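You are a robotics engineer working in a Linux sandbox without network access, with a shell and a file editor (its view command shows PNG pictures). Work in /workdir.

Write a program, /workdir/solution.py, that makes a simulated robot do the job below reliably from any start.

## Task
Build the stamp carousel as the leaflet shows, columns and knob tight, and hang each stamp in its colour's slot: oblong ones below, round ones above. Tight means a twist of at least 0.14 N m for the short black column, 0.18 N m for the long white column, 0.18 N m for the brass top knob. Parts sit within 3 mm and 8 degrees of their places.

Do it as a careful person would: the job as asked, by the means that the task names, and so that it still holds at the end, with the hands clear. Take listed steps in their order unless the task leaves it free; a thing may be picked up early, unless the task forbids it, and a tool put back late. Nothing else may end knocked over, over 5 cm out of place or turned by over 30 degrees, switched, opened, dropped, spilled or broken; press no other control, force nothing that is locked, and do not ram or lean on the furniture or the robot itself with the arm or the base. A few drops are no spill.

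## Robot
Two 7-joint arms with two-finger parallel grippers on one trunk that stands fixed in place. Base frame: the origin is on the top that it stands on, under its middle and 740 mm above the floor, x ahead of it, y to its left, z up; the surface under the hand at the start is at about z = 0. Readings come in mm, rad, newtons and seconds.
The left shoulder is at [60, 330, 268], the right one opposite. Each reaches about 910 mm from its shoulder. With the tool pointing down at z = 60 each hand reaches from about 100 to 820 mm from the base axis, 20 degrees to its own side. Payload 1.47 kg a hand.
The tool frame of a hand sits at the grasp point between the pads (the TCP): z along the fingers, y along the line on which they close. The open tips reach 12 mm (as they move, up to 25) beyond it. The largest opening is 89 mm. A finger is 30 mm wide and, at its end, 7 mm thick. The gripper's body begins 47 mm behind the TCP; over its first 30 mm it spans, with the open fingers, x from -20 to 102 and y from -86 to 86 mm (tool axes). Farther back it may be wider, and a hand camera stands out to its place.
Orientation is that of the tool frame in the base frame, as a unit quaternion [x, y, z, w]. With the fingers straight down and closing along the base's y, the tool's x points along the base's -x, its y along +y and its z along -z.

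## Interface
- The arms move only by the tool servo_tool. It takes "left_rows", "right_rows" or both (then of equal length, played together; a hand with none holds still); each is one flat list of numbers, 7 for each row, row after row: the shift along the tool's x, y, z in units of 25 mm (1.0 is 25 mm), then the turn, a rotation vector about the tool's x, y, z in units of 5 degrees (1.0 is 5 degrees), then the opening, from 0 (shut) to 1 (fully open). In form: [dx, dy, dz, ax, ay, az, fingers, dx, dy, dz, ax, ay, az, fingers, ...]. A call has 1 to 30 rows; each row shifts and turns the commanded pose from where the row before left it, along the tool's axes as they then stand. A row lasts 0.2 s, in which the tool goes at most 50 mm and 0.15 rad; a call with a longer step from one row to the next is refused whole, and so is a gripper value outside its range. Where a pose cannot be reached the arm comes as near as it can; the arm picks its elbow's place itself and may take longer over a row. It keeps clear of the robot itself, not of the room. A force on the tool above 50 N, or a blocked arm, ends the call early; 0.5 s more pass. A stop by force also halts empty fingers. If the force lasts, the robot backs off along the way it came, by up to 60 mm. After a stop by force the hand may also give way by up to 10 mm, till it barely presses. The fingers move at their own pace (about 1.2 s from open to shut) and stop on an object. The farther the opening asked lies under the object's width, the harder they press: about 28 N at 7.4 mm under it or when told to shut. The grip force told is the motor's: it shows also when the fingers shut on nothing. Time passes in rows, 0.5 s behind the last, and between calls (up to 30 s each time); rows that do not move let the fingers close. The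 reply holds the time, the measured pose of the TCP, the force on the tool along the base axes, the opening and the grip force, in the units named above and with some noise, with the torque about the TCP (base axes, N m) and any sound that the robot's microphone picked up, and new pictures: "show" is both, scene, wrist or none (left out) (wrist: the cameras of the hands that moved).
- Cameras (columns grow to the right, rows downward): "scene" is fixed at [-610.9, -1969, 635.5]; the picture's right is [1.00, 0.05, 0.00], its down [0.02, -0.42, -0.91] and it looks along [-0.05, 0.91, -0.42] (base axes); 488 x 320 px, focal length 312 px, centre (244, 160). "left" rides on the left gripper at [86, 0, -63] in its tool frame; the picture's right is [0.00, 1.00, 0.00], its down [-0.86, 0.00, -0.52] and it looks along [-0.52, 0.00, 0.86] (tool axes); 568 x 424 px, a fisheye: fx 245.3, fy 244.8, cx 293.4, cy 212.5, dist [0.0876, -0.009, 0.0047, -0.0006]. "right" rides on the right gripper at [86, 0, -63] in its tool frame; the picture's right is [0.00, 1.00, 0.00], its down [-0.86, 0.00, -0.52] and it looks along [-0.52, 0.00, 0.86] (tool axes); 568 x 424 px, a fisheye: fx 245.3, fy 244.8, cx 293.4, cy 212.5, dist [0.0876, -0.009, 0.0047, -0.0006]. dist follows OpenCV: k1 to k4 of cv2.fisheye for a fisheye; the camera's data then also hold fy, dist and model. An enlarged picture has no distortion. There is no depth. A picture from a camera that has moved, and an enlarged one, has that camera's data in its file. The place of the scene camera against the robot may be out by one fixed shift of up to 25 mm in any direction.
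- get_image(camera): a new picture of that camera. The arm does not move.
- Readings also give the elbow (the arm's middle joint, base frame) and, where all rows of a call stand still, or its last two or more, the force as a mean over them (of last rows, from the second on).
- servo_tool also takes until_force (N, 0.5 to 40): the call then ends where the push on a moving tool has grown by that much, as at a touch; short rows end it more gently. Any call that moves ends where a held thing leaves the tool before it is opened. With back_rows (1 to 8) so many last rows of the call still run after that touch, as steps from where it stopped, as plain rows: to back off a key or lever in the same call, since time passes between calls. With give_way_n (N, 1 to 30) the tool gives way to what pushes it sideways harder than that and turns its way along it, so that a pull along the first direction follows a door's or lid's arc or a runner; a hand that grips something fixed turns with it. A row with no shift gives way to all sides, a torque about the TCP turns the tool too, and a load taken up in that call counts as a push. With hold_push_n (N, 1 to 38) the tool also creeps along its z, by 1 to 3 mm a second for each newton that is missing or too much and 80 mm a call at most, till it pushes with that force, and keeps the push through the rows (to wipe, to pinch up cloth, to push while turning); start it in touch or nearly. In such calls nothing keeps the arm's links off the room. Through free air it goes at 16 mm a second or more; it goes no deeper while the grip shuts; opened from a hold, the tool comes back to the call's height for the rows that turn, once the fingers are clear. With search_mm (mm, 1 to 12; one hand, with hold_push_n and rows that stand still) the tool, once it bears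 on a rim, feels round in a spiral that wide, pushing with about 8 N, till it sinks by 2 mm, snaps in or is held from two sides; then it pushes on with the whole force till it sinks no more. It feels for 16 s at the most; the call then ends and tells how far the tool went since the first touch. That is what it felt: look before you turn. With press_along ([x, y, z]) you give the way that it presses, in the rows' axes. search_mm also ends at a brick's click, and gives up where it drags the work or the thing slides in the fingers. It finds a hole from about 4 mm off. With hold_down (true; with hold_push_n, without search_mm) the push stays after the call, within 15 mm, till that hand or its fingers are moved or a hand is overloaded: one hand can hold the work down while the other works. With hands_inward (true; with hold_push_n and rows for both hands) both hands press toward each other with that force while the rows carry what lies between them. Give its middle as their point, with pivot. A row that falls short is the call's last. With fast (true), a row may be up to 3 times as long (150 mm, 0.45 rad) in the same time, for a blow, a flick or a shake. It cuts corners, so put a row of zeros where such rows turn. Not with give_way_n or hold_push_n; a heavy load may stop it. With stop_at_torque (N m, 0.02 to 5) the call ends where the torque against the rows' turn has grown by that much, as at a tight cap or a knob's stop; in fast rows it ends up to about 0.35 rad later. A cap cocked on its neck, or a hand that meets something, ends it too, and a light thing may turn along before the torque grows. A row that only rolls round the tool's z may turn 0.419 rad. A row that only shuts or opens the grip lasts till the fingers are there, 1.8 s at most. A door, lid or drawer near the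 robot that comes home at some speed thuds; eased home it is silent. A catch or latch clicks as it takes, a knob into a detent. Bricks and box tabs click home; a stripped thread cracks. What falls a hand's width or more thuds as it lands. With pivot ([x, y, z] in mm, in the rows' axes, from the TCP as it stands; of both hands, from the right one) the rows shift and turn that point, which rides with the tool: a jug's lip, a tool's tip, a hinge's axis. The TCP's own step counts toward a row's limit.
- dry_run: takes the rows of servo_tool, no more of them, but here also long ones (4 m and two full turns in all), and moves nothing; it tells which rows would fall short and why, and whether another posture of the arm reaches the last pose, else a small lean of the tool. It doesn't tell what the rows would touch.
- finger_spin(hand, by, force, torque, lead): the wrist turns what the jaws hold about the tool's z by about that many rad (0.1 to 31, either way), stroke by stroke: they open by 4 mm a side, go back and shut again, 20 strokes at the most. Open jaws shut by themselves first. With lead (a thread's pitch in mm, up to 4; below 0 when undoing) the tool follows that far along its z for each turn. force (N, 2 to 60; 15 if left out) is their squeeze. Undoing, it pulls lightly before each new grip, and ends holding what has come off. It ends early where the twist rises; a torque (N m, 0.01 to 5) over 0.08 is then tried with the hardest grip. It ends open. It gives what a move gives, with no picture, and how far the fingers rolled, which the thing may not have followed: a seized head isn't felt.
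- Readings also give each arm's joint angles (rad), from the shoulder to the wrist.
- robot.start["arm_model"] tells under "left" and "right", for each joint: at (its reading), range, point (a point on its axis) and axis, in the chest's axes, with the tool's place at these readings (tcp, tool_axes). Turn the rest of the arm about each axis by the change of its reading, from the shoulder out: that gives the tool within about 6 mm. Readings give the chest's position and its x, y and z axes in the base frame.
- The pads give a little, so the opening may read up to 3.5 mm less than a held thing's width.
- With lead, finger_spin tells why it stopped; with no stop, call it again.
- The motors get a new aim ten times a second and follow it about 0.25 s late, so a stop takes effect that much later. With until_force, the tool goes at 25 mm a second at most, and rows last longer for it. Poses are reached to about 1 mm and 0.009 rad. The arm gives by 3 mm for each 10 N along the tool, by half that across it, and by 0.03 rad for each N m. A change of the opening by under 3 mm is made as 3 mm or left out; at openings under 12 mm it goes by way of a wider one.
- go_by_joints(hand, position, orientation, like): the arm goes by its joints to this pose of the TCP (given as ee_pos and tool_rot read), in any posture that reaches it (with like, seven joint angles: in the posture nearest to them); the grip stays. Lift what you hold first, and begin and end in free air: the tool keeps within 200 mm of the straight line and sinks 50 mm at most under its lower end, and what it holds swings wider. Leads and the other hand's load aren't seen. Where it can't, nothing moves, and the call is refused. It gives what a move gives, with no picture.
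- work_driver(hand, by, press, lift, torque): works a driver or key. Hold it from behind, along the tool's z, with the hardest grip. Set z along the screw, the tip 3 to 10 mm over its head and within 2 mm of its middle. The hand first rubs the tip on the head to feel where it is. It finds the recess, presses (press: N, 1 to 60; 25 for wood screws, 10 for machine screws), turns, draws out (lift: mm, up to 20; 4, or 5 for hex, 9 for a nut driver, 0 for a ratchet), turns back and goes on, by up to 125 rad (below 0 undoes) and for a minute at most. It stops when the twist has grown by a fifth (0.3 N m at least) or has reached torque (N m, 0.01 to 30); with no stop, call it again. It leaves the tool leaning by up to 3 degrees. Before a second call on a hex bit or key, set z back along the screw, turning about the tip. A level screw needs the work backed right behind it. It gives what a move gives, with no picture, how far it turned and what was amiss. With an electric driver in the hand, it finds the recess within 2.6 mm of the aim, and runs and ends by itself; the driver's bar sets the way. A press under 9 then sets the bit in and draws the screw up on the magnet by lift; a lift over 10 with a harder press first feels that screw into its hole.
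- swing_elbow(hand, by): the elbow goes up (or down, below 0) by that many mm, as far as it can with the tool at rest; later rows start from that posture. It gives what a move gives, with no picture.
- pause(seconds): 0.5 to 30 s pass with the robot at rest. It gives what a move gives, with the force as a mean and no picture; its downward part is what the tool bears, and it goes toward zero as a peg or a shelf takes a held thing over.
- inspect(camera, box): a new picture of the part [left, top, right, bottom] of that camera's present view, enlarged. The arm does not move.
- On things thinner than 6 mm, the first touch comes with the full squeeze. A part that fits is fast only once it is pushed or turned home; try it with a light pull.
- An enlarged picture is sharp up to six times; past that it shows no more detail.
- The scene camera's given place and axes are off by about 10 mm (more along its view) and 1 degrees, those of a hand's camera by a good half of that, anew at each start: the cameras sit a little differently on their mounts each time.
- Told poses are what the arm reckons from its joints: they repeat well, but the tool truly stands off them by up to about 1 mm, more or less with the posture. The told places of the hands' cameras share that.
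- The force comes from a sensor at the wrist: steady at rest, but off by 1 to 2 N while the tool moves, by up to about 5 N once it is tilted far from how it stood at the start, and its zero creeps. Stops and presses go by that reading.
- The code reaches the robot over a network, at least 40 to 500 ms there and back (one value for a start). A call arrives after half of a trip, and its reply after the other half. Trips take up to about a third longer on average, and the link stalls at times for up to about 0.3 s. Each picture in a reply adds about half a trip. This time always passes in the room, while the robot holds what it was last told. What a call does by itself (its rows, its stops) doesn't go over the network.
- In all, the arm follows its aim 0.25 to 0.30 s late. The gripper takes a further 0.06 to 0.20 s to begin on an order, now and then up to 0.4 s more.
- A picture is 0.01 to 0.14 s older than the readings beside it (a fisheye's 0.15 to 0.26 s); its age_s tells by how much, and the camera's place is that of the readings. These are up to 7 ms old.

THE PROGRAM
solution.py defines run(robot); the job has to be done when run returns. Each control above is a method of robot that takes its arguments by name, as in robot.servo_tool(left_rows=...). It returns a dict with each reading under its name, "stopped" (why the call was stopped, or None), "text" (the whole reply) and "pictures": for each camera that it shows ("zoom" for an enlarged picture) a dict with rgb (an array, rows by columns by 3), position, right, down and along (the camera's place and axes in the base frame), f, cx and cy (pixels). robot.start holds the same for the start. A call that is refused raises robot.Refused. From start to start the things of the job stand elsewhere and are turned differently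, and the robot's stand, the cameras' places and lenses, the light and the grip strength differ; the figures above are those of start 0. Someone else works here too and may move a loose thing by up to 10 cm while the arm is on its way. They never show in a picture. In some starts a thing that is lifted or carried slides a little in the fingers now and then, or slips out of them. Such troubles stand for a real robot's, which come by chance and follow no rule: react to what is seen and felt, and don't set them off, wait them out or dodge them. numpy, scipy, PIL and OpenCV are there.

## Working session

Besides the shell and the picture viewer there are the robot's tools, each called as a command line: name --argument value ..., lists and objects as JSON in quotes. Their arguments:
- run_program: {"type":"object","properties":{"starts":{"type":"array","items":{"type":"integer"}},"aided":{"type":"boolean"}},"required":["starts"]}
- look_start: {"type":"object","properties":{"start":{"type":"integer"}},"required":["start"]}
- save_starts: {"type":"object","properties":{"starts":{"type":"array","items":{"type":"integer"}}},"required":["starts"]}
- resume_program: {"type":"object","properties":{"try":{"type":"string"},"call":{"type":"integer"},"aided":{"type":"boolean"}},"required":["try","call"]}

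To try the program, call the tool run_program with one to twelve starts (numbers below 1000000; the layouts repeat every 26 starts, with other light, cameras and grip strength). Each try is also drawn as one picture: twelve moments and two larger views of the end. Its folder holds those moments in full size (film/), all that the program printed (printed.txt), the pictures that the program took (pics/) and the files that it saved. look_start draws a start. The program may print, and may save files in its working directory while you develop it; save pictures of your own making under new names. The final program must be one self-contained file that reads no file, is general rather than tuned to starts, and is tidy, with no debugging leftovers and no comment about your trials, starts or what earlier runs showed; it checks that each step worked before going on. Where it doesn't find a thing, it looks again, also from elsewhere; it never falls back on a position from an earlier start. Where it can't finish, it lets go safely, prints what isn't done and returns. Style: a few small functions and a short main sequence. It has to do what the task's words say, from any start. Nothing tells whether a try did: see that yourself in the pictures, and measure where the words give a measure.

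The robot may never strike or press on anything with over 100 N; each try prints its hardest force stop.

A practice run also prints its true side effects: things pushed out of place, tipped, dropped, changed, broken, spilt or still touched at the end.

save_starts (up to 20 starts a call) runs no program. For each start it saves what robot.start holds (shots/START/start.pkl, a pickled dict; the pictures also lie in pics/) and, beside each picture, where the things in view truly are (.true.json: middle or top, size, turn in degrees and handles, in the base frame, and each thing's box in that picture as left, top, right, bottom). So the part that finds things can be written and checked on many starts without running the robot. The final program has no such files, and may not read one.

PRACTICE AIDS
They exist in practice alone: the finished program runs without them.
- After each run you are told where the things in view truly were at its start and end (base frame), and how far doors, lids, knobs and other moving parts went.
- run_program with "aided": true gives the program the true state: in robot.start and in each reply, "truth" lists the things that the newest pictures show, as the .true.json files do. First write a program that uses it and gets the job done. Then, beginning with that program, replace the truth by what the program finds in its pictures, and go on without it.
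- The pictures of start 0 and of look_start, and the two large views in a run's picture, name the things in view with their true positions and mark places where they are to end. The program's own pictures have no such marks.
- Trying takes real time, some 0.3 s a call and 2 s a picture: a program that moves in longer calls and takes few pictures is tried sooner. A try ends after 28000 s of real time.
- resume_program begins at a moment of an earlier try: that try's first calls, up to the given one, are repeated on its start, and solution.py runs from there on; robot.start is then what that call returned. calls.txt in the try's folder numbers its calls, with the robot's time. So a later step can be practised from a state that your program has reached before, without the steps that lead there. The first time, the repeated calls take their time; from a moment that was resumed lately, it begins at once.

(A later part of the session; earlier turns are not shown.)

```bash
cd /workdir; cat src/25_vision* src/40_cell*
```

```text
# ---------------------------------------------------------------- seeing

HUES = {  # logs of red over green and of blue over both, against the table's colour; pale and full shades
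    'table': [(0, 0), (-0.04, 0.15), (0.02, -0.1)], 'wood': [(0.13, -0.22), (0.22, -0.42)],
    'red': [(0.5, -0.25), (0.95, -0.55)], 'orange': [(0.46, -0.72), (0.58, -1.2)],
    'yellow': [(0.12, -0.75), (0.18, -1.25)], 'green': [(-0.4, -0.06), (-0.75, -0.15)],
    'teal': [(-0.5, 0.35), (-1.05, 0.67)], 'blue': [(-0.17, 0.6), (-0.42, 1.0)],
    'purple': [(0.22, 0.35), (0.43, 0.62)]}
BITS = {name: 1 << k for k, name in enumerate([*HUES, 'black', 'grey', 'white', 'steel', 'not grey'])}
BITS['paper'] = BITS['table'] | BITS['white']


def hues(rgb):
    red, green, blue = np.moveaxis(np.log(rgb + 0.06), -1, 0)
    return red - green, blue - (red + green) / 2, np.maximum(np.maximum(red, green), blue) - 0.06


def name_colours(rgb):
    """For each pixel, the bits of the colours that it may have; the picture is given in units of the table's colour."""
    warm, cool, light = hues(cv2.GaussianBlur(rgb, (0, 0), 0.7))
    codes = np.array([BITS[name] for name, shades in HUES.items() for _ in shades], np.uint16)
    bits = codes[np.argmin([(warm - a) ** 2 + (cool - b) ** 2 for shades in HUES.values() for a, b in shades], 0)]
    cool = cool - 0.08 * light
    bare = ((np.abs(warm) < 0.05) & (np.abs(cool) < 0.035) & (light > -0.8)).astype(np.float32)
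    light = light - cv2.blur(light * bare, (91, 91)) / (cv2.blur(bare, (91, 91)) + 0.05)
    plain = bits == BITS['table']
    bits[plain] = 0
    for name, rule in dict(table=(cool < 0.05) & (light > -0.9), black=(light - 1.5 * cool < -0.66) & (light < -0.35),
                           grey=(cool > 0.075) & (light > -0.7), steel=(cool > 0.04) | (light < -0.5),
                           white=(light + 7 * cool > 0.36) & (light > -0.35)).items():
        bits[plain & rule] |= BITS[name]
    bits[bits & BITS['grey'] == 0] |= BITS['not grey']
    return bits


class View:
    """A picture of a hand's camera."""

    def __init__(self, hand, picture):
        self.hand, self.picture = hand, picture
        self.told_axes = np.array([picture['right'], picture['down'], picture['along']], float)
        self.focal, self.centre = np.array([[picture['f'], picture['fy']], [picture['cx'], picture['cy']]])
        self.rgb, self.robot = picture['rgb'], Solids(hand.screens())
        pixels = np.mgrid[4:self.rgb.shape[1]:8, 4:self.rgb.shape[0]:8].reshape(2, -1).T
        pixels = pixels[self.shows_table(pixels, hand.cell.screens())]
        if len(pixels) > 60:
            samples = self.rgb[pixels[:, 1], pixels[:, 0]].astype(float)
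            samples = samples[samples.max(1) > 0.6 * np.percentile(samples.max(1), 80)]
            warm, cool, _ = hues(samples / 120)
            typical = np.argsort(cool)[len(cool) // 6:len(cool) // 3]
            alike = np.hypot(warm - np.median(warm[typical]), cool - np.median(cool[typical]))
            hand.table_colour = np.median(samples[alike <= max(0.05, alike.min())], 0).astype(np.float32)
        self.table_colour = hand.table_colour
        self.bits = name_colours(self.rgb / self.table_colour)

    @property
    def eye(self):
        return self.picture['position'] - self.hand.bias + self.hand.mount[:3] @ self.told_axes

    @property
    def axes(self):
        return cv2.Rodrigues(self.hand.mount[3:])[0] @ self.told_axes

    def bend(self, angle):
        (a, b, c, d), square = self.picture['dist'], angle ** 2
        return 1 + square * (a + square * (b + square * (c + square * d)))

    def project(self, points):
        local = (points - self.eye) @ self.axes.T
        off = np.hypot(local[..., :1], local[..., 1:2]) + 1e-9
        angle = np.minimum(np.arctan2(off, local[..., 2:]), 1.7)
        return local[..., :2] * (angle * self.bend(angle) / off) * self.focal + self.centre

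    def on_plane(self, pixels, height):
        flat = (pixels - self.centre) / self.focal
        angle = off = np.hypot(flat[:, :1], flat[:, 1:]) + 1e-9
        for _ in range(8):
            angle = off / self.bend(angle)
        rays = np.c_[flat / off * np.sin(angle), np.cos(angle)] @ self.axes
        return self.eye + rays * (height - self.eye[2]) / np.minimum(rays[:, 2:], -1e-3)

    def framed(self, pixels):
        """Whether pixels lie within the lens's circle and above the gripper's body."""
        height, width = self.rgb.shape[:2]
        u, v = pixels[..., 0], pixels[..., 1]
        return ((u > 3) & (u < width - 4) & (v > 3) & (v < 0.87 * height)
                & (np.hypot(u - self.centre[0], v - self.centre[1]) < 0.48 * width))

    def shows(self, points, screens):
        seen = self.framed(self.project(points))
        for solids in (self.robot, screens):
            if seen.any():
                seen[seen] = ~solids.hide(points[seen], self.eye).any(0)
        return seen

    def shows_table(self, pixels, screens):
        points = self.on_plane(pixels, 0.5)
        clear = self.hand.cell.on_table(points)
        clear[clear] = self.shows(points[clear], screens)
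        return clear

    def has(self, pixels, colour):
        u, v = np.moveaxis(np.rint(pixels).astype(int), -1, 0)
        return self.bits[v.clip(0, self.bits.shape[0] - 1), u.clip(0, self.bits.shape[1] - 1)] & BITS[colour] > 0

    def outline(self, corners):
        """Points on the outline of a convex body, their pixels and the outward normals there."""
        middle, eye = corners.mean(0), self.eye
        local = (corners - eye) @ frame(middle - eye, self.axes[1] + 0.01)
        flat = local[:, :2] / np.maximum(local[:, 2:], 1)
        hull = cv2.convexHull(np.float32(1000 * flat), returnPoints=False)[:, 0]
        hull = np.r_[hull, hull[0]]
        run = np.r_[0, np.cumsum(np.linalg.norm(np.diff(self.project(corners[hull]), axis=0), axis=1))]
        count = int(np.clip(run[-1] / 4, 12, 90))
        at = (np.arange(count) + np.array([[0.5], [0.4], [0.6]])) / count * run[-1]
        points = np.stack([np.interp(at, run, corners[hull, k]) for k in range(3)], 2)
        pixels, before, after = self.project(points)
        normals = unit((after - before)[:, ::-1] * [1, -1])
        normals *= np.sign(((pixels - self.project(middle)) * normals).sum(1, keepdims=True))
        return points[0], pixels, normals

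    def edges(self, pixels, normals, colour, reach):
        """How far along each normal the edge of that colour lies, and how well it looks the part."""
        steps = np.arange(-2 * reach - 4, 2 * reach + 5) / 2
        lines = np.float32(pixels[:, None] + steps[:, None] * normals[:, None])
        shades = cv2.remap(self.rgb, lines[..., 0], lines[..., 1], cv2.INTER_CUBIC).astype(float)
        slope = np.linalg.norm(shades[:, 4:] - shades[:, :-4], axis=2)
        match = self.has(lines, colour)
        inside, outside = match[:, :-8] | match[:, 1:-7], ~match[:, 8:]
        before, here, after = slope[:, 1:-3], slope[:, 2:-2], slope[:, 3:-1]
        contrast = here / (shades[:, 4:-4].sum(2) / 3 + 25) * (here >= before) * (here >= after)
        merit = np.sqrt(contrast) * (0.35 + inside) * (0.7 + outside) * np.exp(-0.7 * (steps[4:-4] / reach) ** 2)
        best = np.arange(len(pixels)), merit.argmax(1)
        shift = (before - after)[best] / ((before - 2 * here + after)[best] - 1e-6)
        return (steps[4:-4][best[1]] + shift.clip(-2, 2) / 4,
                (contrast[best] > 0.06) * (0.4 + 0.6 * inside[best]) * (0.6 + 0.4 * outside[best]))


class Trace:
    """The edges that a view shows near the outline of a thing in a supposed pose."""

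    def __init__(self, view, thing, pose, screens, reach):
        kind, bodies, found = thing.kind, thing.kind.parts + thing.kind.labels, []
        own = Solids(thing.solids(pose, bodies))
        self.view, self.scale = view, view.picture['f'] / np.linalg.norm(pose @ kind.main.middle - view.eye)
        for index, part in enumerate(bodies + kind.marks + kind.notches):
            points, pixels, normals = view.outline(pose @ part.corners)
            seen = view.shows(points, screens) & ~own.hide(points, view.eye)[np.arange(len(bodies)) != index].any(0)
            off, merit = view.edges(pixels, normals, part.colour, int(np.clip(reach * self.scale, 2, 14)))
            found.append(np.c_[pose.inverse() @ points, normals, pixels + off[:, None] * normals, merit,
                               np.full(len(off), -1 if part in kind.marks else index)][seen])
        found = np.vstack(found)
        self.points, self.normals, self.pixels = found[:, :3], found[:, 3:5], found[:, 5:7]
        self.merit, self.part = found[:, 7], found[:, 8]

    def misses(self, pose):
        return ((self.view.project(pose @ self.points) - self.pixels) * self.normals).sum(1)

    def agreement(self, pose):
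        return self.merit * np.exp(-(self.misses(pose) / (1.1 + 0.7 * self.scale)) ** 2)


def fit(views, thing, pose, screens, freedom, axes=np.eye(3), reaches=(5, 3, 1.5)):
    """Moves a thing's pose, by about the given freedom along and round the axes, till its outline meets the edges.
    Returns the pose and the share of the outline that is borne out."""
    pivot, state = Pose(pose @ thing.kind.main.middle, axes), np.zeros(6)
    local = pivot.inverse() @ pose

    def moved(x):
        return pivot.nudged((x * freedom)[:3], (x * freedom)[3:]) @ local

    for reach in reaches:
        traces = [Trace(view, thing, moved(state), screens, reach) for view in views]
        weight = np.concatenate([trace.merit for trace in traces])
        if weight.sum() < 6:
            return pose, 0.0
        for _ in range(4):
            trials = [np.concatenate([trace.misses(trial) for trace in traces])
                      for trial in map(moved, state + 1e-3 * np.eye(7, 6, -1))]
            slopes = (np.array(trials[1:]) - trials[0]) / 1e-3
            pull = slopes * weight / (1 + (trials[0] / (0.3 * reach + 0.3)) ** 2)
            state = state - np.linalg.solve(pull @ slopes.T + np.eye(6), pull @ trials[0] + state)
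    pose = moved(state)
    agreement = np.concatenate([trace.agreement(pose) for trace in traces])
    part = np.concatenate([trace.part for trace in traces])
    shares = [agreement[part == k].mean() for k in thing.kind.telling if (part == k).sum() > 4]
    return pose, (agreement.mean() + min(shares, default=0)) / 2 * min(1, len(part) / 25)


def likeness(view, kind, origins, axes):
    """For many poses at once, how much of a thing's inside has the right colour."""
    score, weight = 0, 0
    for part in kind.parts + kind.marks:
        probes = part.probes[::1 if part in kind.parts else 8]
        pixels = view.project(origins[..., None, :] + probes @ np.swapaxes(axes, -1, -2))
        shaded = 'table' if part.colour == 'white' else kind.main.colour
        match = np.maximum(view.has(pixels, part.colour), 0.4 * view.has(pixels, shaded))
        share = 0.3 if min(part.half) < 4.5 and part is not kind.main else 1
        score, weight = score + share * np.where(view.framed(pixels), match, 0.5).mean(-1), weight + share
    return score / weight


def guesses(view, kind, cue, rest, screens):
    """The likeliest poses, each with its score, for a thing resting that way where the colour of its cue shows."""
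    middle, step = rest @ cue.middle, np.clip(cue.half[0] / 8, 3.5, 7)
    pixels = np.argwhere(view.bits[::2, ::2] & BITS[cue.colour])[:, ::-1] * 2
    spots, first = np.unique(np.rint(view.on_plane(pixels, middle[2])[:, :2] / step) @ [1, 1j], return_index=True)
    spots = np.c_[spots.real * step, spots.imag * step, np.full(len(spots), middle[2])]
    spots = spots[view.shows_table(pixels[first], screens) & (np.linalg.norm(spots - view.eye, axis=1) < 750)]
    if len(spots) == 0:
        return []
    rings = np.multiply.outer([0.65 * cue.half[0], cue.half[0] + 12], circle(8))
    pixels = view.project(spots[:, None, None] + rings)
    inside, outside = np.where(view.framed(pixels), view.has(pixels, cue.colour), 0.6).mean(2).T
    order = np.argsort(outside - 2 * inside)
    spots = spots[order[((inside > 0.55) & (outside < 0.7))[order]][:150]]
    count = kind.turns if rest.axis[2] > 0.9 else 24
    axes = np.array([turn(Z, bearing(way)) @ rest.R for way in circle(count)])
    origins = spots[:, None] - axes @ cue.middle
    scores, best = likeness(view, kind, origins, axes), []
    while len(best) < 3 and scores.max(initial=0) > 0.55:
        spot, way = np.unravel_index(scores.argmax(), scores.shape)
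        near = np.linalg.norm(spots - spots[spot], axis=1) < 1.5 * cue.half[0] + 8
        middle = np.average(origins[near, way], 0, np.exp(40 * scores[near, way]))
        best.append((scores[spot, way], Pose(middle, axes[way])))
        scores[near] = 0
    return best


# ---------------------------------------------------------------- the workplace

NEAR, FAR = np.array([[-360, -572], [428, 592]])  # the table's corners, from where the base is put out
MAST = [(Pose([-45, 0, 400], turn(Y, -0.1)), (30, 400)), (Pose([0, 0, 30]), (52, 32))]


def furniture(middle):
    """The table, the walls behind and to its left, the cabinet to its right and the leaflet's stand, as solids."""
    return [(Pose(middle + [0, 0, -515]), (2000, 2000, 500)),
            (Pose(middle + [FAR[0] + 500, 0, 0]), (500, 2000, 2000)),
            (Pose(middle + [0, FAR[1] + 500, 0]), (2000, 500, 2000)),
            (Pose(middle + [450, NEAR[1] - 520, 0]), (500, 500, 2000)),
            (Pose(middle + [216, -20, 0], turn(Y, 0.35)).nudged([40, 0, 142]), (40, 212, 142))]


class Cell:
    """The robot, and what it knows of the things round it."""

    def __init__(self, robot):
        self.robot, self.reply = robot, robot.start
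        self.hands = [Hand(self, 'left'), Hand(self, 'right')]
        self.middle = None  # of the table
        self.base = Thing('base', BASE)
        self.things = [self.base, *job_list(self.base)]
        self.shaken = False  # whether the carousel may have been moved
        self.verdicts = {}  # what has been worked out about holds since the robot last moved

    def call(self, control, **arguments):
        """The robot's reply, or None if it refuses."""
        try:
            reply = getattr(self.robot, control)(**arguments)
        except self.robot.Refused:
            return None
        if 'left_ee_pos' in reply:
            self.reply, self.verdicts = reply, {}
        return reply

    def fixed(self, *without):
        items = [] if self.middle is None else furniture(self.middle)
        items += MAST + [(Pose(hand.arm.shoulder * [1, 1, 0]), (65, 12)) for hand in self.hands]
        return items + [item for thing in self.things if thing.pose and thing not in without for item in thing.solids()]

    def solids(self, *without):
        """What the arms have to keep clear of."""
        return Solids(self.fixed(*without))

    def screens(self, *without):
        """What may block a camera's view."""
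        return Solids(self.fixed(*without) + [item for hand in self.hands if hand.load not in (None, *without)
                                              for item in hand.load.solids(hand.pose @ hand.hold)])

    def on_table(self, points):
        if self.middle is None:
            return (np.abs(points[:, :2] - [250, 0]) < 350).all(1)
        spots = (points - self.middle)[:, :2]
        return ((spots > NEAR + 8) & (spots < FAR - 8)).all(1)

    def nearest_hands(self, point):
        return sorted(self.hands, key=lambda hand: apart(hand.arm.shoulder, point))

    def carrier(self):
        return next((hand for hand in self.hands if hand.load), None)

    def lost(self):
        return [thing for thing in self.things if not thing.pose and all(hand.load is not thing for hand in self.hands)]

    def loose(self):
        return [thing for thing in self.things if thing.pose and not thing.seated]

    def seated(self):
        return [thing for thing in self.things if thing.seated]

    def move_carousel(self, part, pose):
        """Takes a part's new pose: the whole carousel shifts with it, and what rests on it turns with it."""
        change, shift = pose @ part.pose.inverse(), pose.p - part.pose.p
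        for thing in self.seated():
            thing.pose = change @ thing.pose if thing.rests_on(part) else thing.pose + shift
```

```bash
cd /workdir; cat src/50_find*
```

```text
# ---------------------------------------------------------------- finding things

ROUGHLY = np.array([20, 20, 12, 0, 0, 0])
ON_TABLE = np.array([6, 6, 0, 0, 0, 0.3])
SURE, LIKELY = 0.5, 0.35  # ratings of finds
MOUNT_SPREAD = np.array([6, 6, 8, 0.012, 0.012, 0.012])


def base_in(cell, view):
    """The base's pose in a view of an uncorrected camera, with the quality of that find."""
    best, screens = (0, None), cell.screens(cell.base)
    for _, guess in guesses(view, BASE, BASE.main, Pose(), screens):
        pose, quality = fit([view], cell.base, guess, screens, ROUGHLY, reaches=(14, 10, 6, 3))
        around = view.project(pose @ (90 * circle(24)))
        quality *= (view.has(around, 'table') & view.framed(around)).mean()
        best = max(best, (quality, pose), key=lambda find: find[0])
    return best


def find_base(cell):
    """Draws both hands in and up, which is safe in an unknown room, and looks round for the base."""
    for hand in cell.hands:
        foot = hand.arm.shoulder * [1, 1, 0]
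        hand.slide(Pose(foot + 290 * heading(bearing(hand.pose.p - foot)) + 360 * Z, hand.pose.R))
    for roll in (0, 1.0, 1.0, 1.0, 1.0):
        for hand in cell.hands:
            if roll:
                hand.slide(hand.aim.nudged([0, 0, 0], [0, 0, roll * hand.side]))
            quality, pose = base_in(cell, hand.look())
            if quality > 0.4:
                cell.middle = pose.p * [1, 1, 0]
                cell.base.pose = Pose(cell.middle)
                return
    raise Trouble('the base is nowhere to be seen')


def choose_rest(cell, hand):
    """The folded posture that is turned as far from the other arm as the room allows."""
    postures = [hand.arm.folded(hand.side * angle) for angle in np.arange(1.0, -0.5, -0.1)]
    room = [min(40, hand.gap(q, cell.solids(), hand_balls(60), hand.other.berth())) for q in postures]
    hand.rest = postures[np.argmax(room)]


def tour(cell, hand, stops):
    """Takes a picture at each stop, from the first of its poses that can be reached."""
    views = []
    for poses in stops:
        for pose in poses:
            q = hand.reach([pose], cell.solids(), hand.end_balls(), 25)
            if q is not None and cell.on_table(pose.p[None]):
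                with suppress(NoWay):
                    hand.travel(q, pose)
                    views.append(hand.look())
                    break
    return views


def overview(hand, shift=0.0):
    """Stops from which a hand sees its side of the table, looking this way and that along an arc."""
    foot, arc = hand.arm.shoulder * [1, 1, 0], [(1.3, -1), (0.35, -1), (-0.45, -1), (-0.95, 1), (-0.25, 1), (0.7, 1)]
    return [[Pose(foot + radius * heading(hand.side * (angle + shift)) + 300 * Z,
                  down(hand.side * (angle + shift + way * np.pi / 2))) for radius in (360, 300, 240)]
            for angle, way in arc]


def round_about(hand, point, heights):
    """Stops from which a hand sees a point from all sides."""
    away = bearing(point - hand.arm.shoulder)
    return [[Pose(point * [1, 1, 0] + shift * heading(away) + (height + abs(shift) / 3) * Z,
                  down(away + hand.side * (k + 0.5 - len(heights) / 2) * 2 * np.pi / len(heights)))
             for shift in (0, 50, -50, 110, -110, -200)] for k, height in enumerate(heights)]


def round_carousel(cell, hand):
    """Stops from which a hand sees the carousel from the side, and the table under it."""
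    return [[Pose(cell.base.pose.p + 170 * way + 170 * Z, down(bearing(way) + angle)) for angle in (0, 0.5, -0.5)]
            for way in circle(5)]


def calibrate(cell, hand, views):
    """Corrects a hand's camera by where it sees the base from many sides; returns the base's place by this arm."""
    screens, state = cell.screens(cell.base), np.zeros(8)
    finds = [(view, *base_in(cell, view)) for view in views]
    finds = [(view, pose) for view, quality, pose in finds if quality > 0.3 and apart(pose.p, cell.base.pose.p) < 45]
    if len(finds) < 3:
        raise Trouble(f'the {hand.name} camera does not see the base')

    def misses(x):
        hand.mount = x[:6] * MOUNT_SPREAD
        pose = cell.base.pose + [*x[6:], 0]
        return np.concatenate([trace.merit * trace.misses(pose) for trace in traces] + [0.5 * x[:6]])

    for reach in (3, 2, 1.5):
        traces = [Trace(view, cell.base, pose, screens, reach) for view, pose in finds]
        state = least_squares(misses, state, loss='cauchy', f_scale=0.2 * reach, diff_step=1e-4).x
        misses(state)
        finds = [(view, cell.base.pose + [*state[6:], 0]) for view, _ in finds]
    return finds[0][1]


def showing(views, thing, pose, screens):
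    """The views that show a thing in that pose, the nearest first."""
    probes = pose @ thing.kind.main.probes
    views = [view for view in views if view.shows(probes, screens).mean() > 0.6]
    return sorted(views, key=lambda view: np.linalg.norm(view.eye - pose.p))[:4]


def colour_score(views, thing, pose):
    return np.mean([likeness(view, thing.kind, pose.p, pose.R) for view in views] or 0)


def settle(views, thing, guess, screens):
    """Refines a guess at a thing on the table; returns how well the views bear it out, and the pose."""
    views = showing(views, thing, guess, screens)
    if not views:
        return 0, guess
    pose, quality = fit(views, thing, guess, screens, ON_TABLE, reaches=(9, 5, 3, 1.5))
    return quality * colour_score(views, thing, pose), pose


def end_for_end(thing, pose):
    middle = pose @ thing.kind.main.middle
    return upright(middle, np.pi) @ (pose - middle)


def candidates(views, thing, rests, screens):
    """The likeliest poses of a thing on the table, each with its rating."""
    seeds = sorted([(np.linalg.norm(view.eye - pose.p) / 2000 - score, pose)
                    for rest, view, cue in product(rests, views, [thing.kind.main, *thing.kind.marks[:1]])
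                    for score, pose in guesses(view, thing.kind, cue, rest, screens)], key=lambda seed: seed[0])
    distinct = []
    for _, pose in seeds:
        if not any(apart(other.p, pose.p) < 12 and other.axis @ pose.axis > 0.9 for other in distinct):
            distinct.append(pose)
    scores = [colour_score(showing(views, thing, pose, screens), thing, pose) for pose in distinct[:40]]
    finds = [settle(views, thing, distinct[k], screens) for k in np.argsort(scores)[::-1][:5] if scores[k] > 0.55]
    return finds + [settle(views, thing, end_for_end(thing, pose), screens)
                    for rating, pose in finds if rating > 0.25 and pose.axis[2] < 0.9]


def read_label(views, thing, screens):
    """Turns an oblong stamp's pose half round if the views show its label on the other side."""
    for view in views if thing.kind.labels else ():
        side = np.sign((view.eye - thing.pose.p) @ thing.pose.R[:, 0])
        face = thing.pose @ np.array([(10 * side, y, z) for y in np.linspace(-13, 13, 9) for z in (5.5, 8, 10.5)])
        pixels = view.project(face)
        size = np.linalg.norm(pixels[12] - pixels[14]) * min(1, np.linalg.norm(pixels[1] - pixels[-2]) / 10)
        if view.shows(face, screens).all() and abs((view.eye - thing.pose.p) @ thing.pose.R[:, 0]) > 30:
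            thing.label += side * (0.6 - view.has(pixels, 'wood').mean()) * np.clip(size - 1, 0, 4)
    if thing.label < 0:
        thing.pose, thing.label = thing.pose @ upright([0, 0, 0], np.pi), -thing.label


def search(cell, views, lowest):
    """Looks for the lost things in the views, giving each place to the thing that suits it best."""
    finds = []
    for thorough in (False, True):
        screens = cell.screens()
        finds += [(rating, thing, pose) for thing in cell.lost() for rating, pose
                  in candidates(views, thing, thing.kind.rests[:None if thorough else 1], screens)]
        for rating, thing, pose in sorted(finds, key=lambda find: -find[0]):
            free = cell.solids().gap(placed(pose, thing.kind.balls)).min() > -6
            if free and not thing.pose and rating > (lowest if thorough else 0.6):
                thing.pose, thing.label = pose, 0
                read_label(views, thing, cell.screens(thing))
    return finds


def survey(cell):
    """Finds the base, corrects both cameras by it and finds the loose things."""
    find_base(cell)
    views, places = [], []
    for hand in cell.hands:
        choose_rest(cell, hand)
    for hand in cell.hands:
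        hand.other.park()
        own = tour(cell, hand, overview(hand) + round_about(hand, cell.middle, (60, 170, 60, 170)))
        places.append(calibrate(cell, hand, own))
        views += own
    cell.base.pose, cell.middle = places[0], places[0].p
    cell.hands[1].bias = places[1].p - places[0].p
    search(cell, views, LIKELY)


def locate(cell, thing):
    """Looks for a lost thing: round where it was last, then all over the table, then under the carousel."""
    near = (thing.last_seen or cell.base.pose).p
    first, second = cell.nearest_hands(near)
    shift, views = RANDOM.uniform(-0.25, 0.25), []
    for hand, stops, lowest in [(first, round_about(first, near, [max(170, near[2] + 130)] * 4), SURE),
                                (first, overview(first, shift), SURE), (second, overview(second, shift), SURE),
                                (first, round_carousel(cell, first), LIKELY)]:
        hand.other.park()
        views += tour(cell, hand, stops)
        if not find_on_carousel(cell, views, thing):
            search(cell, views, lowest)
        if thing.pose:
            return
    raise Trouble(f'the {thing.name} is nowhere to be seen')


def find_carousel(cell):
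    """Rises clear of wherever the carousel may now be, and finds it again by its uppermost disc or its base."""
    part = [thing for thing in cell.seated() if thing.kind.is_plate][-1]
    height = max(thing.pose.p[2] + thing.kind.height for thing in cell.seated()) + 120
    for hand in cell.hands:
        hand.slide(hand.aim + max(0, height - hand.aim.p[2]) * Z)
    hand = next(hand for hand in cell.nearest_hands(part.pose.p) if not hand.load)
    hand.other.park()
    views = tour(cell, hand, round_about(hand, part.pose.p, [height] * 4))
    screens = cell.screens(*cell.seated())
    finds = [settle(views, part, part.pose, screens), *candidates(views, part, [Pose(part.pose.p * Z)], screens)]
    rating, pose = max(finds, key=lambda find: find[0])
    if rating < 0.2:
        raise Trouble('the carousel is nowhere to be seen')
    cell.move_carousel(part, pose)
    cell.shaken = False


# ---------------------------------------------------------------- checking by sight

SEEN = 0.3  # the least share of a thing's outline that a close view has to bear out
IN_HAND = np.array([4, 0.3, 4, 0.01, 0.15, 0.08])
IN_SLOT = np.array([4, 1.5, 0.5, 0.03, 0.05, 0.2])
ON_STUD = np.array([2, 2, 0, 0, 0, 0.08])
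ON_THREAD = np.array([0.7, 0.7, 3, 0.01, 0.01, 0])


def missing(cell, views, thing):
    """Whether the views show the spot where a thing should be, but not its colour."""
    main, screens = thing.kind.main, cell.screens(thing)
    probes = thing.pose @ main.probes
    hits = np.concatenate([view.has(view.project(probes), main.colour)[view.shows(probes, screens)] for view in views])
    return len(hits) > 15 and hits.mean() < 0.2


def lose(thing):
    thing.pose, thing.last_seen, thing.seated = None, thing.pose, False


def review(cell, view):
    """Follows up those loose things that the view shows to have been moved."""
    gone = [thing for thing in cell.loose() if apart(thing.pose.p, view.eye) < 300 and missing(cell, [view], thing)]
    for thing in gone:
        lose(thing)
    if gone:
        search(cell, [view], SURE)
    for thing in gone:
        thing.pose = thing.pose or thing.last_seen


def check_target(cell, view, thing, limit):
    """Corrects the pose of the thing about to be taken, and calls the pick off if it is not as it was."""
    before = thing.pose
    thing.pose, quality = fit([view], thing, before, cell.screens(thing), ON_TABLE)
    thing.label = min(thing.label, 1)
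    read_label([view], thing, cell.screens(thing))
    if quality < SEEN:
        thing.pose = before
        lose(thing)
        search(cell, [view], SURE)
    if quality < SEEN or apart(thing.pose.p, before.p) > limit or thing.pose.R[:, 0] @ before.R[:, 0] < 0.95:
        raise Trouble(f'the {thing.name} is not where it was')


def check_hold(cell, view, hand):
    """Corrects the hold; that of a small thing only sideways and round its axis, unless it has plainly slid or swung."""
    tool, before = hand.pose, hand.pose @ hand.hold
    pose, quality = fit([view], hand.load, before, cell.screens(hand.load), IN_HAND, tool.R, (8, 5, 3, 1.5))
    ends = np.outer([0, hand.load.kind.height], Z)
    across_view = np.cross(pose @ ends - before @ ends, unit(before @ ends - view.eye))
    if quality > SEEN:
        hold, waist = tool.inverse() @ pose, [0, 0, hand.load.kind.tips / 2]
        plain = hand.load.kind.is_plate or np.linalg.norm(across_view, axis=1).max() > 2.5
        turned = hand.hold @ upright([0, 0, 0], (before.inverse() @ pose).yaw)
        hand.hold = hold if plain else turned + Y * (hold @ waist - turned @ waist)


def check_carousel(cell, views, part):
    """Corrects the carousel's pose by one of its discs or its base."""
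    pose, quality = fit(views, part, part.pose, cell.screens(part), 1.5 * ON_STUD, reaches=(9, 5, 3, 1.5))
    if quality < SEEN:
        cell.shaken = True
        raise Trouble(f'the {part.name} is not where it was')
    cell.move_carousel(part, pose)


def find_on_carousel(cell, views, thing):
    """Looks for a thing that was let go at its place, and notes whether it sits right. Tells whether it is there."""
    if not (thing.last_seen and thing.support.seated) or np.linalg.norm(thing.last_seen.p - thing.place.p) > 40:
        return False
    place, freedom = thing.place, IN_SLOT if thing.hangs else ON_THREAD if thing.twist else ON_STUD
    spot = [*(thing.last_seen if thing.hangs else place).p[:2], place.p[2]]
    turns = [upright(spot, thing.last_seen.yaw + bearing(way)) for way in circle(72 if thing.kind.is_plate else 1)]
    tries = {turns[0], max(turns, key=lambda pose: colour_score(views, thing, pose))}
    pose, quality = max([fit(views, thing, guess, cell.screens(thing), freedom, place.R) for guess in tries],
                        key=lambda find: find[1])
    if quality < SEEN:
        return False
    if freedom is ON_STUD:
        cell.move_carousel(cell.base, cell.base.pose + (pose.p - place.p))
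    off = thing.place.inverse() @ pose
    home = off.p[0] < 2.2 and (np.abs(off.p) < [4, 4, 3]).all() if thing.hangs else np.linalg.norm(off.p) < 3
    thing.seated = thing.tight and home and not (thing.keyed and abs(off.yaw) > np.radians(5.5))
    thing.pose = upright(thing.place.p if thing.seated else pose.p, pose.yaw)
    return True
```

```bash
cd /workdir; cat src/60_plan*; cat bx.py devlog.py lg.sh
```

```text
# ---------------------------------------------------------------- planning

ANGLES = np.radians(sorted(range(-165, 181, 15), key=abs))
EIGHTHS = np.radians([0, 45, -45, 90, -90, 135, -135])
LEANS, TILTS = (0, 0.26, -0.26, 0.47, -0.47, 0.62, -0.62), (0, 0.2, -0.2, 0.38, -0.38)
CARRY = 85  # the height at which fingers and loads pass over the things on the table
# What a grasp is asked for, in turn: the margin with which it leads on to the seat, if it has to; its leans, its own
# margin and the play beside each finger.
ANY_GRASP = [(None, LEANS[:1], 12, 9), (None, LEANS[:1], 6, 6), (None, LEANS[1:], 6, 6), (None, LEANS, 2, 4)]
DIRECT_GRASP = [(8, LEANS[:1], 12, 9), (8, LEANS[:1], 6, 6), (8, LEANS[1:], 6, 6), (2, LEANS, 6, 6)]
BEST_GRASP = [*DIRECT_GRASP, *ANY_GRASP[:3], (2, LEANS, 2, 4), ANY_GRASP[3]]


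class Pick:
    """How a hand goes about taking a thing."""

    def __init__(self, hand, thing, tool, width, play):
        self.hand, self.thing, self.width, self.opening = hand, thing, width, round(width + 2 * play)
        self.hold = tool.inverse() @ thing.pose
        top = (placed(thing.pose, thing.kind.balls) @ [0, 0, 1, 1]).max()
        self.back = max(top + 20, CARRY) - (tool @ [0, 0, fingertip(width)])[2]
        self.posture = None

    def tool(self, share=0.0):
        """The tool's pose at the thing as it now lies, or that share of the way back to where it hovers."""
        return (self.thing.pose @ self.hold.inverse()).nudged([0, 0, -share * self.back])


def at_tips(point, axes, width):
    """The tool's pose when its fingertips, shut on that width, are at the point."""
    return Pose(point, axes).nudged([0, 0, -fingertip(width)])


def grasps(hand, thing, leans, play):
    """Tool poses that take hold of a thing, each with the width closed on; the handiest come first."""
    kind, pose = thing.kind, thing.pose
    if pose.axis[2] > 0.9:
        wish = pose.yaw if kind.labels else bearing(pose.p - hand.arm.shoulder)
        for lean, angle in product(leans, ANGLES):
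            aside = 14 * np.sin(lean)  # brings the thing toward the fingers' lower corners
            point = pose @ [0, 0, kind.tips + (15 - abs(aside)) * abs(np.sin(lean))]
            yield at_tips(point, down(wish + angle) @ turn(Y, lean), kind.width).nudged(aside * X), kind.width
        return
    for lean, tilt, way, at in product(leans, TILTS[:1 if kind.labels else None], (-1, 1), kind.sides):
        axes, middle = down(bearing(way * pose.axis)) @ turn(X, tilt) @ turn(Y, lean), pose @ [0, 0, at]
        width = np.ptp(kind.parts[0].corners @ pose.R.T @ axes[:, 1])
        depth = middle[2] - 1.5 - (width / 2 + play + 7) * abs(np.sin(tilt)) - 15 * abs(np.sin(lean))
        if depth > 2:
            yield at_tips(middle - depth * axes[:, 2] / axes[2, 2], axes, width), width


def can_be_offered(hold):
    """Whether the load is held from the side, with its top away from the camera and free for the other hand."""
    return hold.axis[0] < -0.8 and hold.axis[2] > -0.12


def leads_to_seat(cell, pick, margin):
    """Whether a thing that is picked up so can be seated without being put down again."""
    hold = pick.hold
    case = pick.hand, pick.thing, margin, *np.rint(20 * hold.R[:, 0 if pick.thing.keyed else 2:]).flat
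    if case not in cell.verdicts:
        cell.verdicts[case] = can_be_offered(hold) or plan_seat(cell, pick.hand, pick.thing, hold, [margin])
    return cell.verdicts[case]


def plan_pick(cell, thing, demands, extra=()):
    solids = Solids(cell.fixed(thing, thing.mounted and thing.support) + list(extra))
    for (onward, leans, margin, play), hand in product(demands, cell.nearest_hands(thing.pose.p)):
        for tool, width in grasps(hand, thing, leans, play):
            pick = Pick(hand, thing, tool, width, play)
            if not onward or leads_to_seat(cell, pick, onward):
                way = [pick.tool(1), pick.tool(0.5), tool, tool + CARRY * Z]
                pick.posture = hand.reach(way, solids, hand_balls(pick.opening), margin)
                if pick.posture is not None:
                    return pick
    return None


def crowds(cell, thing):
    """Whether a thing stands where the stamps go in, or could not be taken once the carousel is built."""
    distance, base = apart(thing.pose.p, cell.base.pose.p), cell.base.pose
    if thing.mounted or distance > 220:
        return False
    if thing.pose.axis[2] > 0.9 and distance < max(140, 110 + thing.kind.radius):
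        return True
    return not plan_pick(cell, thing, ANY_GRASP[1:3], [(base + 78 * Z, (97, 36)), (base + 168 * Z, (68, 55))])


def choose_pick(cell, thing):
    """The pick of that thing, or of one that has to be put aside first."""
    others = sorted([other for other in cell.loose() if other is not thing and not other.mounted],
                    key=lambda other: apart(other.pose.p, thing.pose.p))
    crowding = [other for other in others if thing is not cell.things[1] and crowds(cell, other)]
    hemming = [other for other in others if apart(other.pose.p, thing.pose.p) < 130 + other.kind.radius]
    for choice in [*crowding, thing, *hemming]:
        pick = plan_pick(cell, choice, BEST_GRASP if choice is thing else ANY_GRASP)
        if pick:
            return pick
    raise Trouble(f'no hand gets at the {thing.name}')


def tool_for(spot, rest, hold, yaw):
    """The tool's pose, facing that way, for its load to rest so at the spot."""
    tool = rest @ hold.inverse()
    return upright(spot, yaw - tool.yaw) @ tool


def seating_tool(thing, hold, yaw):
    return thing.place @ hold.inverse() if thing.keyed else tool_for(thing.place.p, Pose(), hold, yaw)


def way_in(thing):
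    """The shifts from its place by which a thing comes to it, the farthest first."""
    out = thing.place.R[:, 0]
    mouth = (26 + thing.kind.parts[0].half[0]) * out + 14 * Z
    return [mouth + 31 * Z, mouth, 14 * Z] if thing.hangs else [50 * Z]


def held_well(thing, hold):
    """Whether a part to be screwed on is held along its axis, and any other part well above what it will rest on."""
    if thing.twist:
        return -hold.axis[2] > np.cos(0.08)
    corners = hold.inverse() @ [(x, 0, fingertip(thing.kind.width)) for x in (-15, 15)]
    return -hold.axis[2] > 0.75 and corners[:, 2].min() > thing.kind.tips - 2.5


def plan_seat(cell, hand, thing, hold, margins=(8, 1)):
    """The posture and pose from which a hand can seat a thing that it holds so, or None."""
    if not held_well(thing, hold):
        return None
    wish = thing.place.yaw if thing.hangs else bearing(thing.place.p - hand.arm.shoulder)
    solids, end = cell.solids(thing, thing.support), hand_balls(thing.kind.width + 9)
    for margin, angle in product(margins, ANGLES[:1 if thing.keyed else None]):
        tool = seating_tool(thing, hold, wish + angle)
        way = [tool + shift for shift in way_in(thing)] + [tool]
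        if thing.twist:
            way += [tool.nudged([0, 0, 0], [0, 0, roll]) for roll in (1, 2, 1, 0, -1, -2)]
        posture = hand.reach(way, solids, end, margin)
        if posture is not None:
            return posture, way[0]
    return None


def plan_handover(cell, giver):
    """Where a hand offers its load, low and over a clear spot, and the postures of both arms for it; or None."""
    if not can_be_offered(giver.hold):
        return None
    solids, axes = cell.solids(), frame(np.array([0, -giver.side, -1]), np.array([0, giver.side, -1]))
    spots = np.array(list(product((250, 330, 410), range(-200, 201, 50), (170, 230, 300))))
    costs = [spot[2] + abs(spot[1]) / 4 - min(200, apart(spot, cell.base.pose.p)) for spot in spots]
    for spot in spots[np.argsort(costs)]:
        offer = Pose(spot, axes)
        first = giver.reach([offer, offer.nudged([0, 0, -60])], solids, giver.end_balls(), 25)
        if first is not None:
            tool, rival = taking_tool(giver.load, offer @ giver.hold), giver.berth(first, hand_balls(26)) - [0, 0, 0, 23]
            second = giver.other.reach([tool.nudged([0, 0, -75]), tool], solids, hand_balls(46), 25, rival)
            if second is not None:
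                return offer, first, second
    return None


def taking_tool(thing, pose):
    return at_tips(pose @ [0, 0, thing.kind.tips], frame(-pose.axis, X), thing.kind.width)


def free_spots(cell, hand, radius, enough):
    """Spots on the table, at least 40 mm apart; roomy ones that both arms reach come first."""
    spots = cell.middle + np.mgrid[-175:176:25, -500:501:25, 0:1].reshape(3, -1).T
    taken = Solids(cell.fixed()[1:] + [(cell.base.pose, (135, 50))])
    room = taken.gap(np.c_[spots + 8 * Z, np.full(len(spots), radius)])
    reaches = cdist(spots[:, :2], [other.arm.shoulder[:2] for other in cell.hands])
    costs = (4 * (np.abs(reaches - 445) - 175).clip(0).sum(1) - 6 * room.clip(None, enough)
             + np.linalg.norm(spots - hand.pose.p, axis=1) / 4 + RANDOM.uniform(0, 40, len(spots)))
    while room.max() > 8:
        spot = spots[np.argmin(np.where(room > 8, costs, np.inf))]
        room[np.linalg.norm(spots - spot, axis=1) < 40] = 0
        yield spot


def ways_down(cell, hand):
    """Postures above, and the tool's poses at, spots where a hand can put its load down standing or as it lay."""
    kind, standing = hand.load.kind, hand.hold.axis[2] < -0.75
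    rest = Pose() if standing else hand.load.last_seen - hand.load.last_seen @ [0, 0, kind.height / 2] * [1, 1, 0]
    solids, end = cell.solids(), np.vstack([hand_balls(round(hand.width + 14)), hand.end_balls()])
    for spot in free_spots(cell, hand, *((kind.radius, 50) if standing else (kind.height / 2, 100))):
        for angle in EIGHTHS:
            tool = tool_for(spot, rest, hand.hold, bearing(spot - hand.arm.shoulder) + angle)
            posture = hand.reach([tool + CARRY * Z, tool + CARRY / 2 * Z, tool + 2 * Z], solids, end, 8)
            if posture is not None:
                yield posture, tool
                if standing:
                    break


def plan_set_down(cell, hand):
    """A way to put the load down, if possible so that it can be taken straight to its seat from there."""
    thing, ways = hand.load, list(islice(ways_down(cell, hand), 40))
    for posture, tool in ways if thing.support.seated else ():
        thing.pose = tool @ hand.hold
        pick, thing.pose = plan_pick(cell, thing, DIRECT_GRASP[1:]), None
        if pick:
            return posture, tool
    if not ways:
        raise Trouble(f'there is no room to put the {thing.name} down')
    return ways[0]


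import sys,glob,pickle,json
# usage: bx.py [stop=NAME] [run=RUN call=N]
o=dict(a.split('=') for a in sys.argv[1:])
src=''.join(open(f).read() for f in sorted(glob.glob('src/*.py')))
if 'final' in o: open('solution.py','w').write(src); sys.exit()
state=start=None
if 'run' in o:
    d=sorted(glob.glob('runs/'+o['run']))[-1]; state=pickle.load(open(d+'/states.pkl','rb'))[int(o['call'])]
    s=pickle.load(open(d+'/rec.pkl','rb'))[0][2]; start=json.loads(json.dumps({k:s[k] for k in('arm_model','chest position')},default=lambda a:a.tolist()))
open('solution.py','w').write(src+open('devlog.py').read()+f'STOP={o.get("stop")!r}\nSTATE={state!r}\nSTART={start!r}\n'+open('body.py').read()+(open(o['exp']).read() if 'exp' in o else ''))


# ======== development only
import time as _time, pickle as _pickle, sys as _sys, json as _json, traceback as _tb
np.set_printoptions(precision=1, suppress=True, linewidth=200)
class Logged:
    def __init__(s, robot, n0=0):
        s.r=robot; s.start=robot.start; s.Refused=robot.Refused; s.n=n0; s.f=open('log.txt','w'); s.t0=_time.time(); s.npic=0
        s.rec=[('start',{},{a:b for a,b in robot.start.items() if a!='pictures'})]
    def note(s,*a):
        print('#',*a,file=s.f,flush=True)
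    def __getattr__(s,name):
        def f(**k):
            hands=[h for h in('left','right') if h+'_rows' in k or k.get('hand')==h or k.get('camera')==h]
            arg={a:b for a,b in k.items() if a not in('left_rows','right_rows','hand','orientation','camera','like')}
            if 'position' in arg: arg['position']=[round(v,1) for v in arg['position']]
            for h in hands:
                if h+'_rows' in k:
                    r=np.array(k[h+'_rows']).reshape(-1,7); arg['n']=len(r); arg['d']=(r[:,:3].sum(0)*25).round(1).tolist(); arg['o']=round(float(r[-1,6])*88.8)
                    if np.abs(r[:,3:6].sum(0)).max()>.1: arg['w']=(r[:,3:6].sum(0)*5).round(0).tolist()
            try: r=getattr(s.r,name)(**k)
            except s.Refused as e:
                print('REFUSED',name,hands,arg,np.round(k.get('like',[]),2).tolist(),e,file=s.f,flush=True); s.rec.append((name,k,str(e))); raise
            s.n+=1
            s.rec.append((name,k,{a:b for a,b in r.items() if a!='pictures'}|{'pictures':{c:{a:b for a,b in p.items() if a!='rgb'} for c,p in (r.get('pictures') or {}).items()}}))
            extra=[l.replace('the commanded pose now lies on the row\'s line, as far along as the tool got','').replace('the force on the tool changed by as much as was asked','TOUCH') for l in r['text'].split('\n') if not l.startswith(('left_','right_','t:','chest','head','taken')) and 'joints allow' not in l]
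            line=f"{s.n} {r.get('t','')} {name} {''.join(h[0].upper() for h in hands)} {arg if arg else ''}"
            if r.get('pictures'): s.npic+=1; line+=f' pic{s.npic}'
            elif 'left_ee_pos' in r and name!='pause':
                for h in hands or ('left','right'):
                    line+=f" p{r[h+'_ee_pos']} F{r[h+'_contact_force']} T{r[h+'_ft_torque']} w{r[h+'_grip_width']}"
                    if name=='go_by_joints': line+=' dq%.2f'%np.abs(np.array(k['like'])-r[h+'_joint angles']).max()
                    if name in('go_by_joints','finger_spin'): line+=f" j{np.round(r[h+'_joint angles'],2).tolist()}"
            if name!='pause': print(line.replace("'",'').replace(', ',','),*extra,file=s.f,flush=True)
            return r
        return f
    def close(s):
        _pickle.dump(s.rec,open('rec.pkl','wb')); s.note('real time %.0f'%(_time.time()-s.t0))
# lg.sh RUN from to : compact call log
awk -v a=$2 -v b=$3 '{ if ($1 ~ /^[0-9]+$/) n=$1; if (n>=a && n<=b) print }' runs/$1/log.txt | grep -v "get_image\|STATE" | sed 's/{position: [^}]*}//; s/servo_tool //; s/go_by_joints/go/; s/until_force/uf/; s/stopped in row \([0-9]*\) ([a-z]* hand): TOUCH.*/TOUCH\1/; s/: /:/g; s/press_along[^]]*]//; s/,d:\[0.0,0.0,0.0\]//' | if [ -z "$T" ]; then sed 's/ T\[[^]]*\]//'; else cat; fi | cut -c1-${W:-170}
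```

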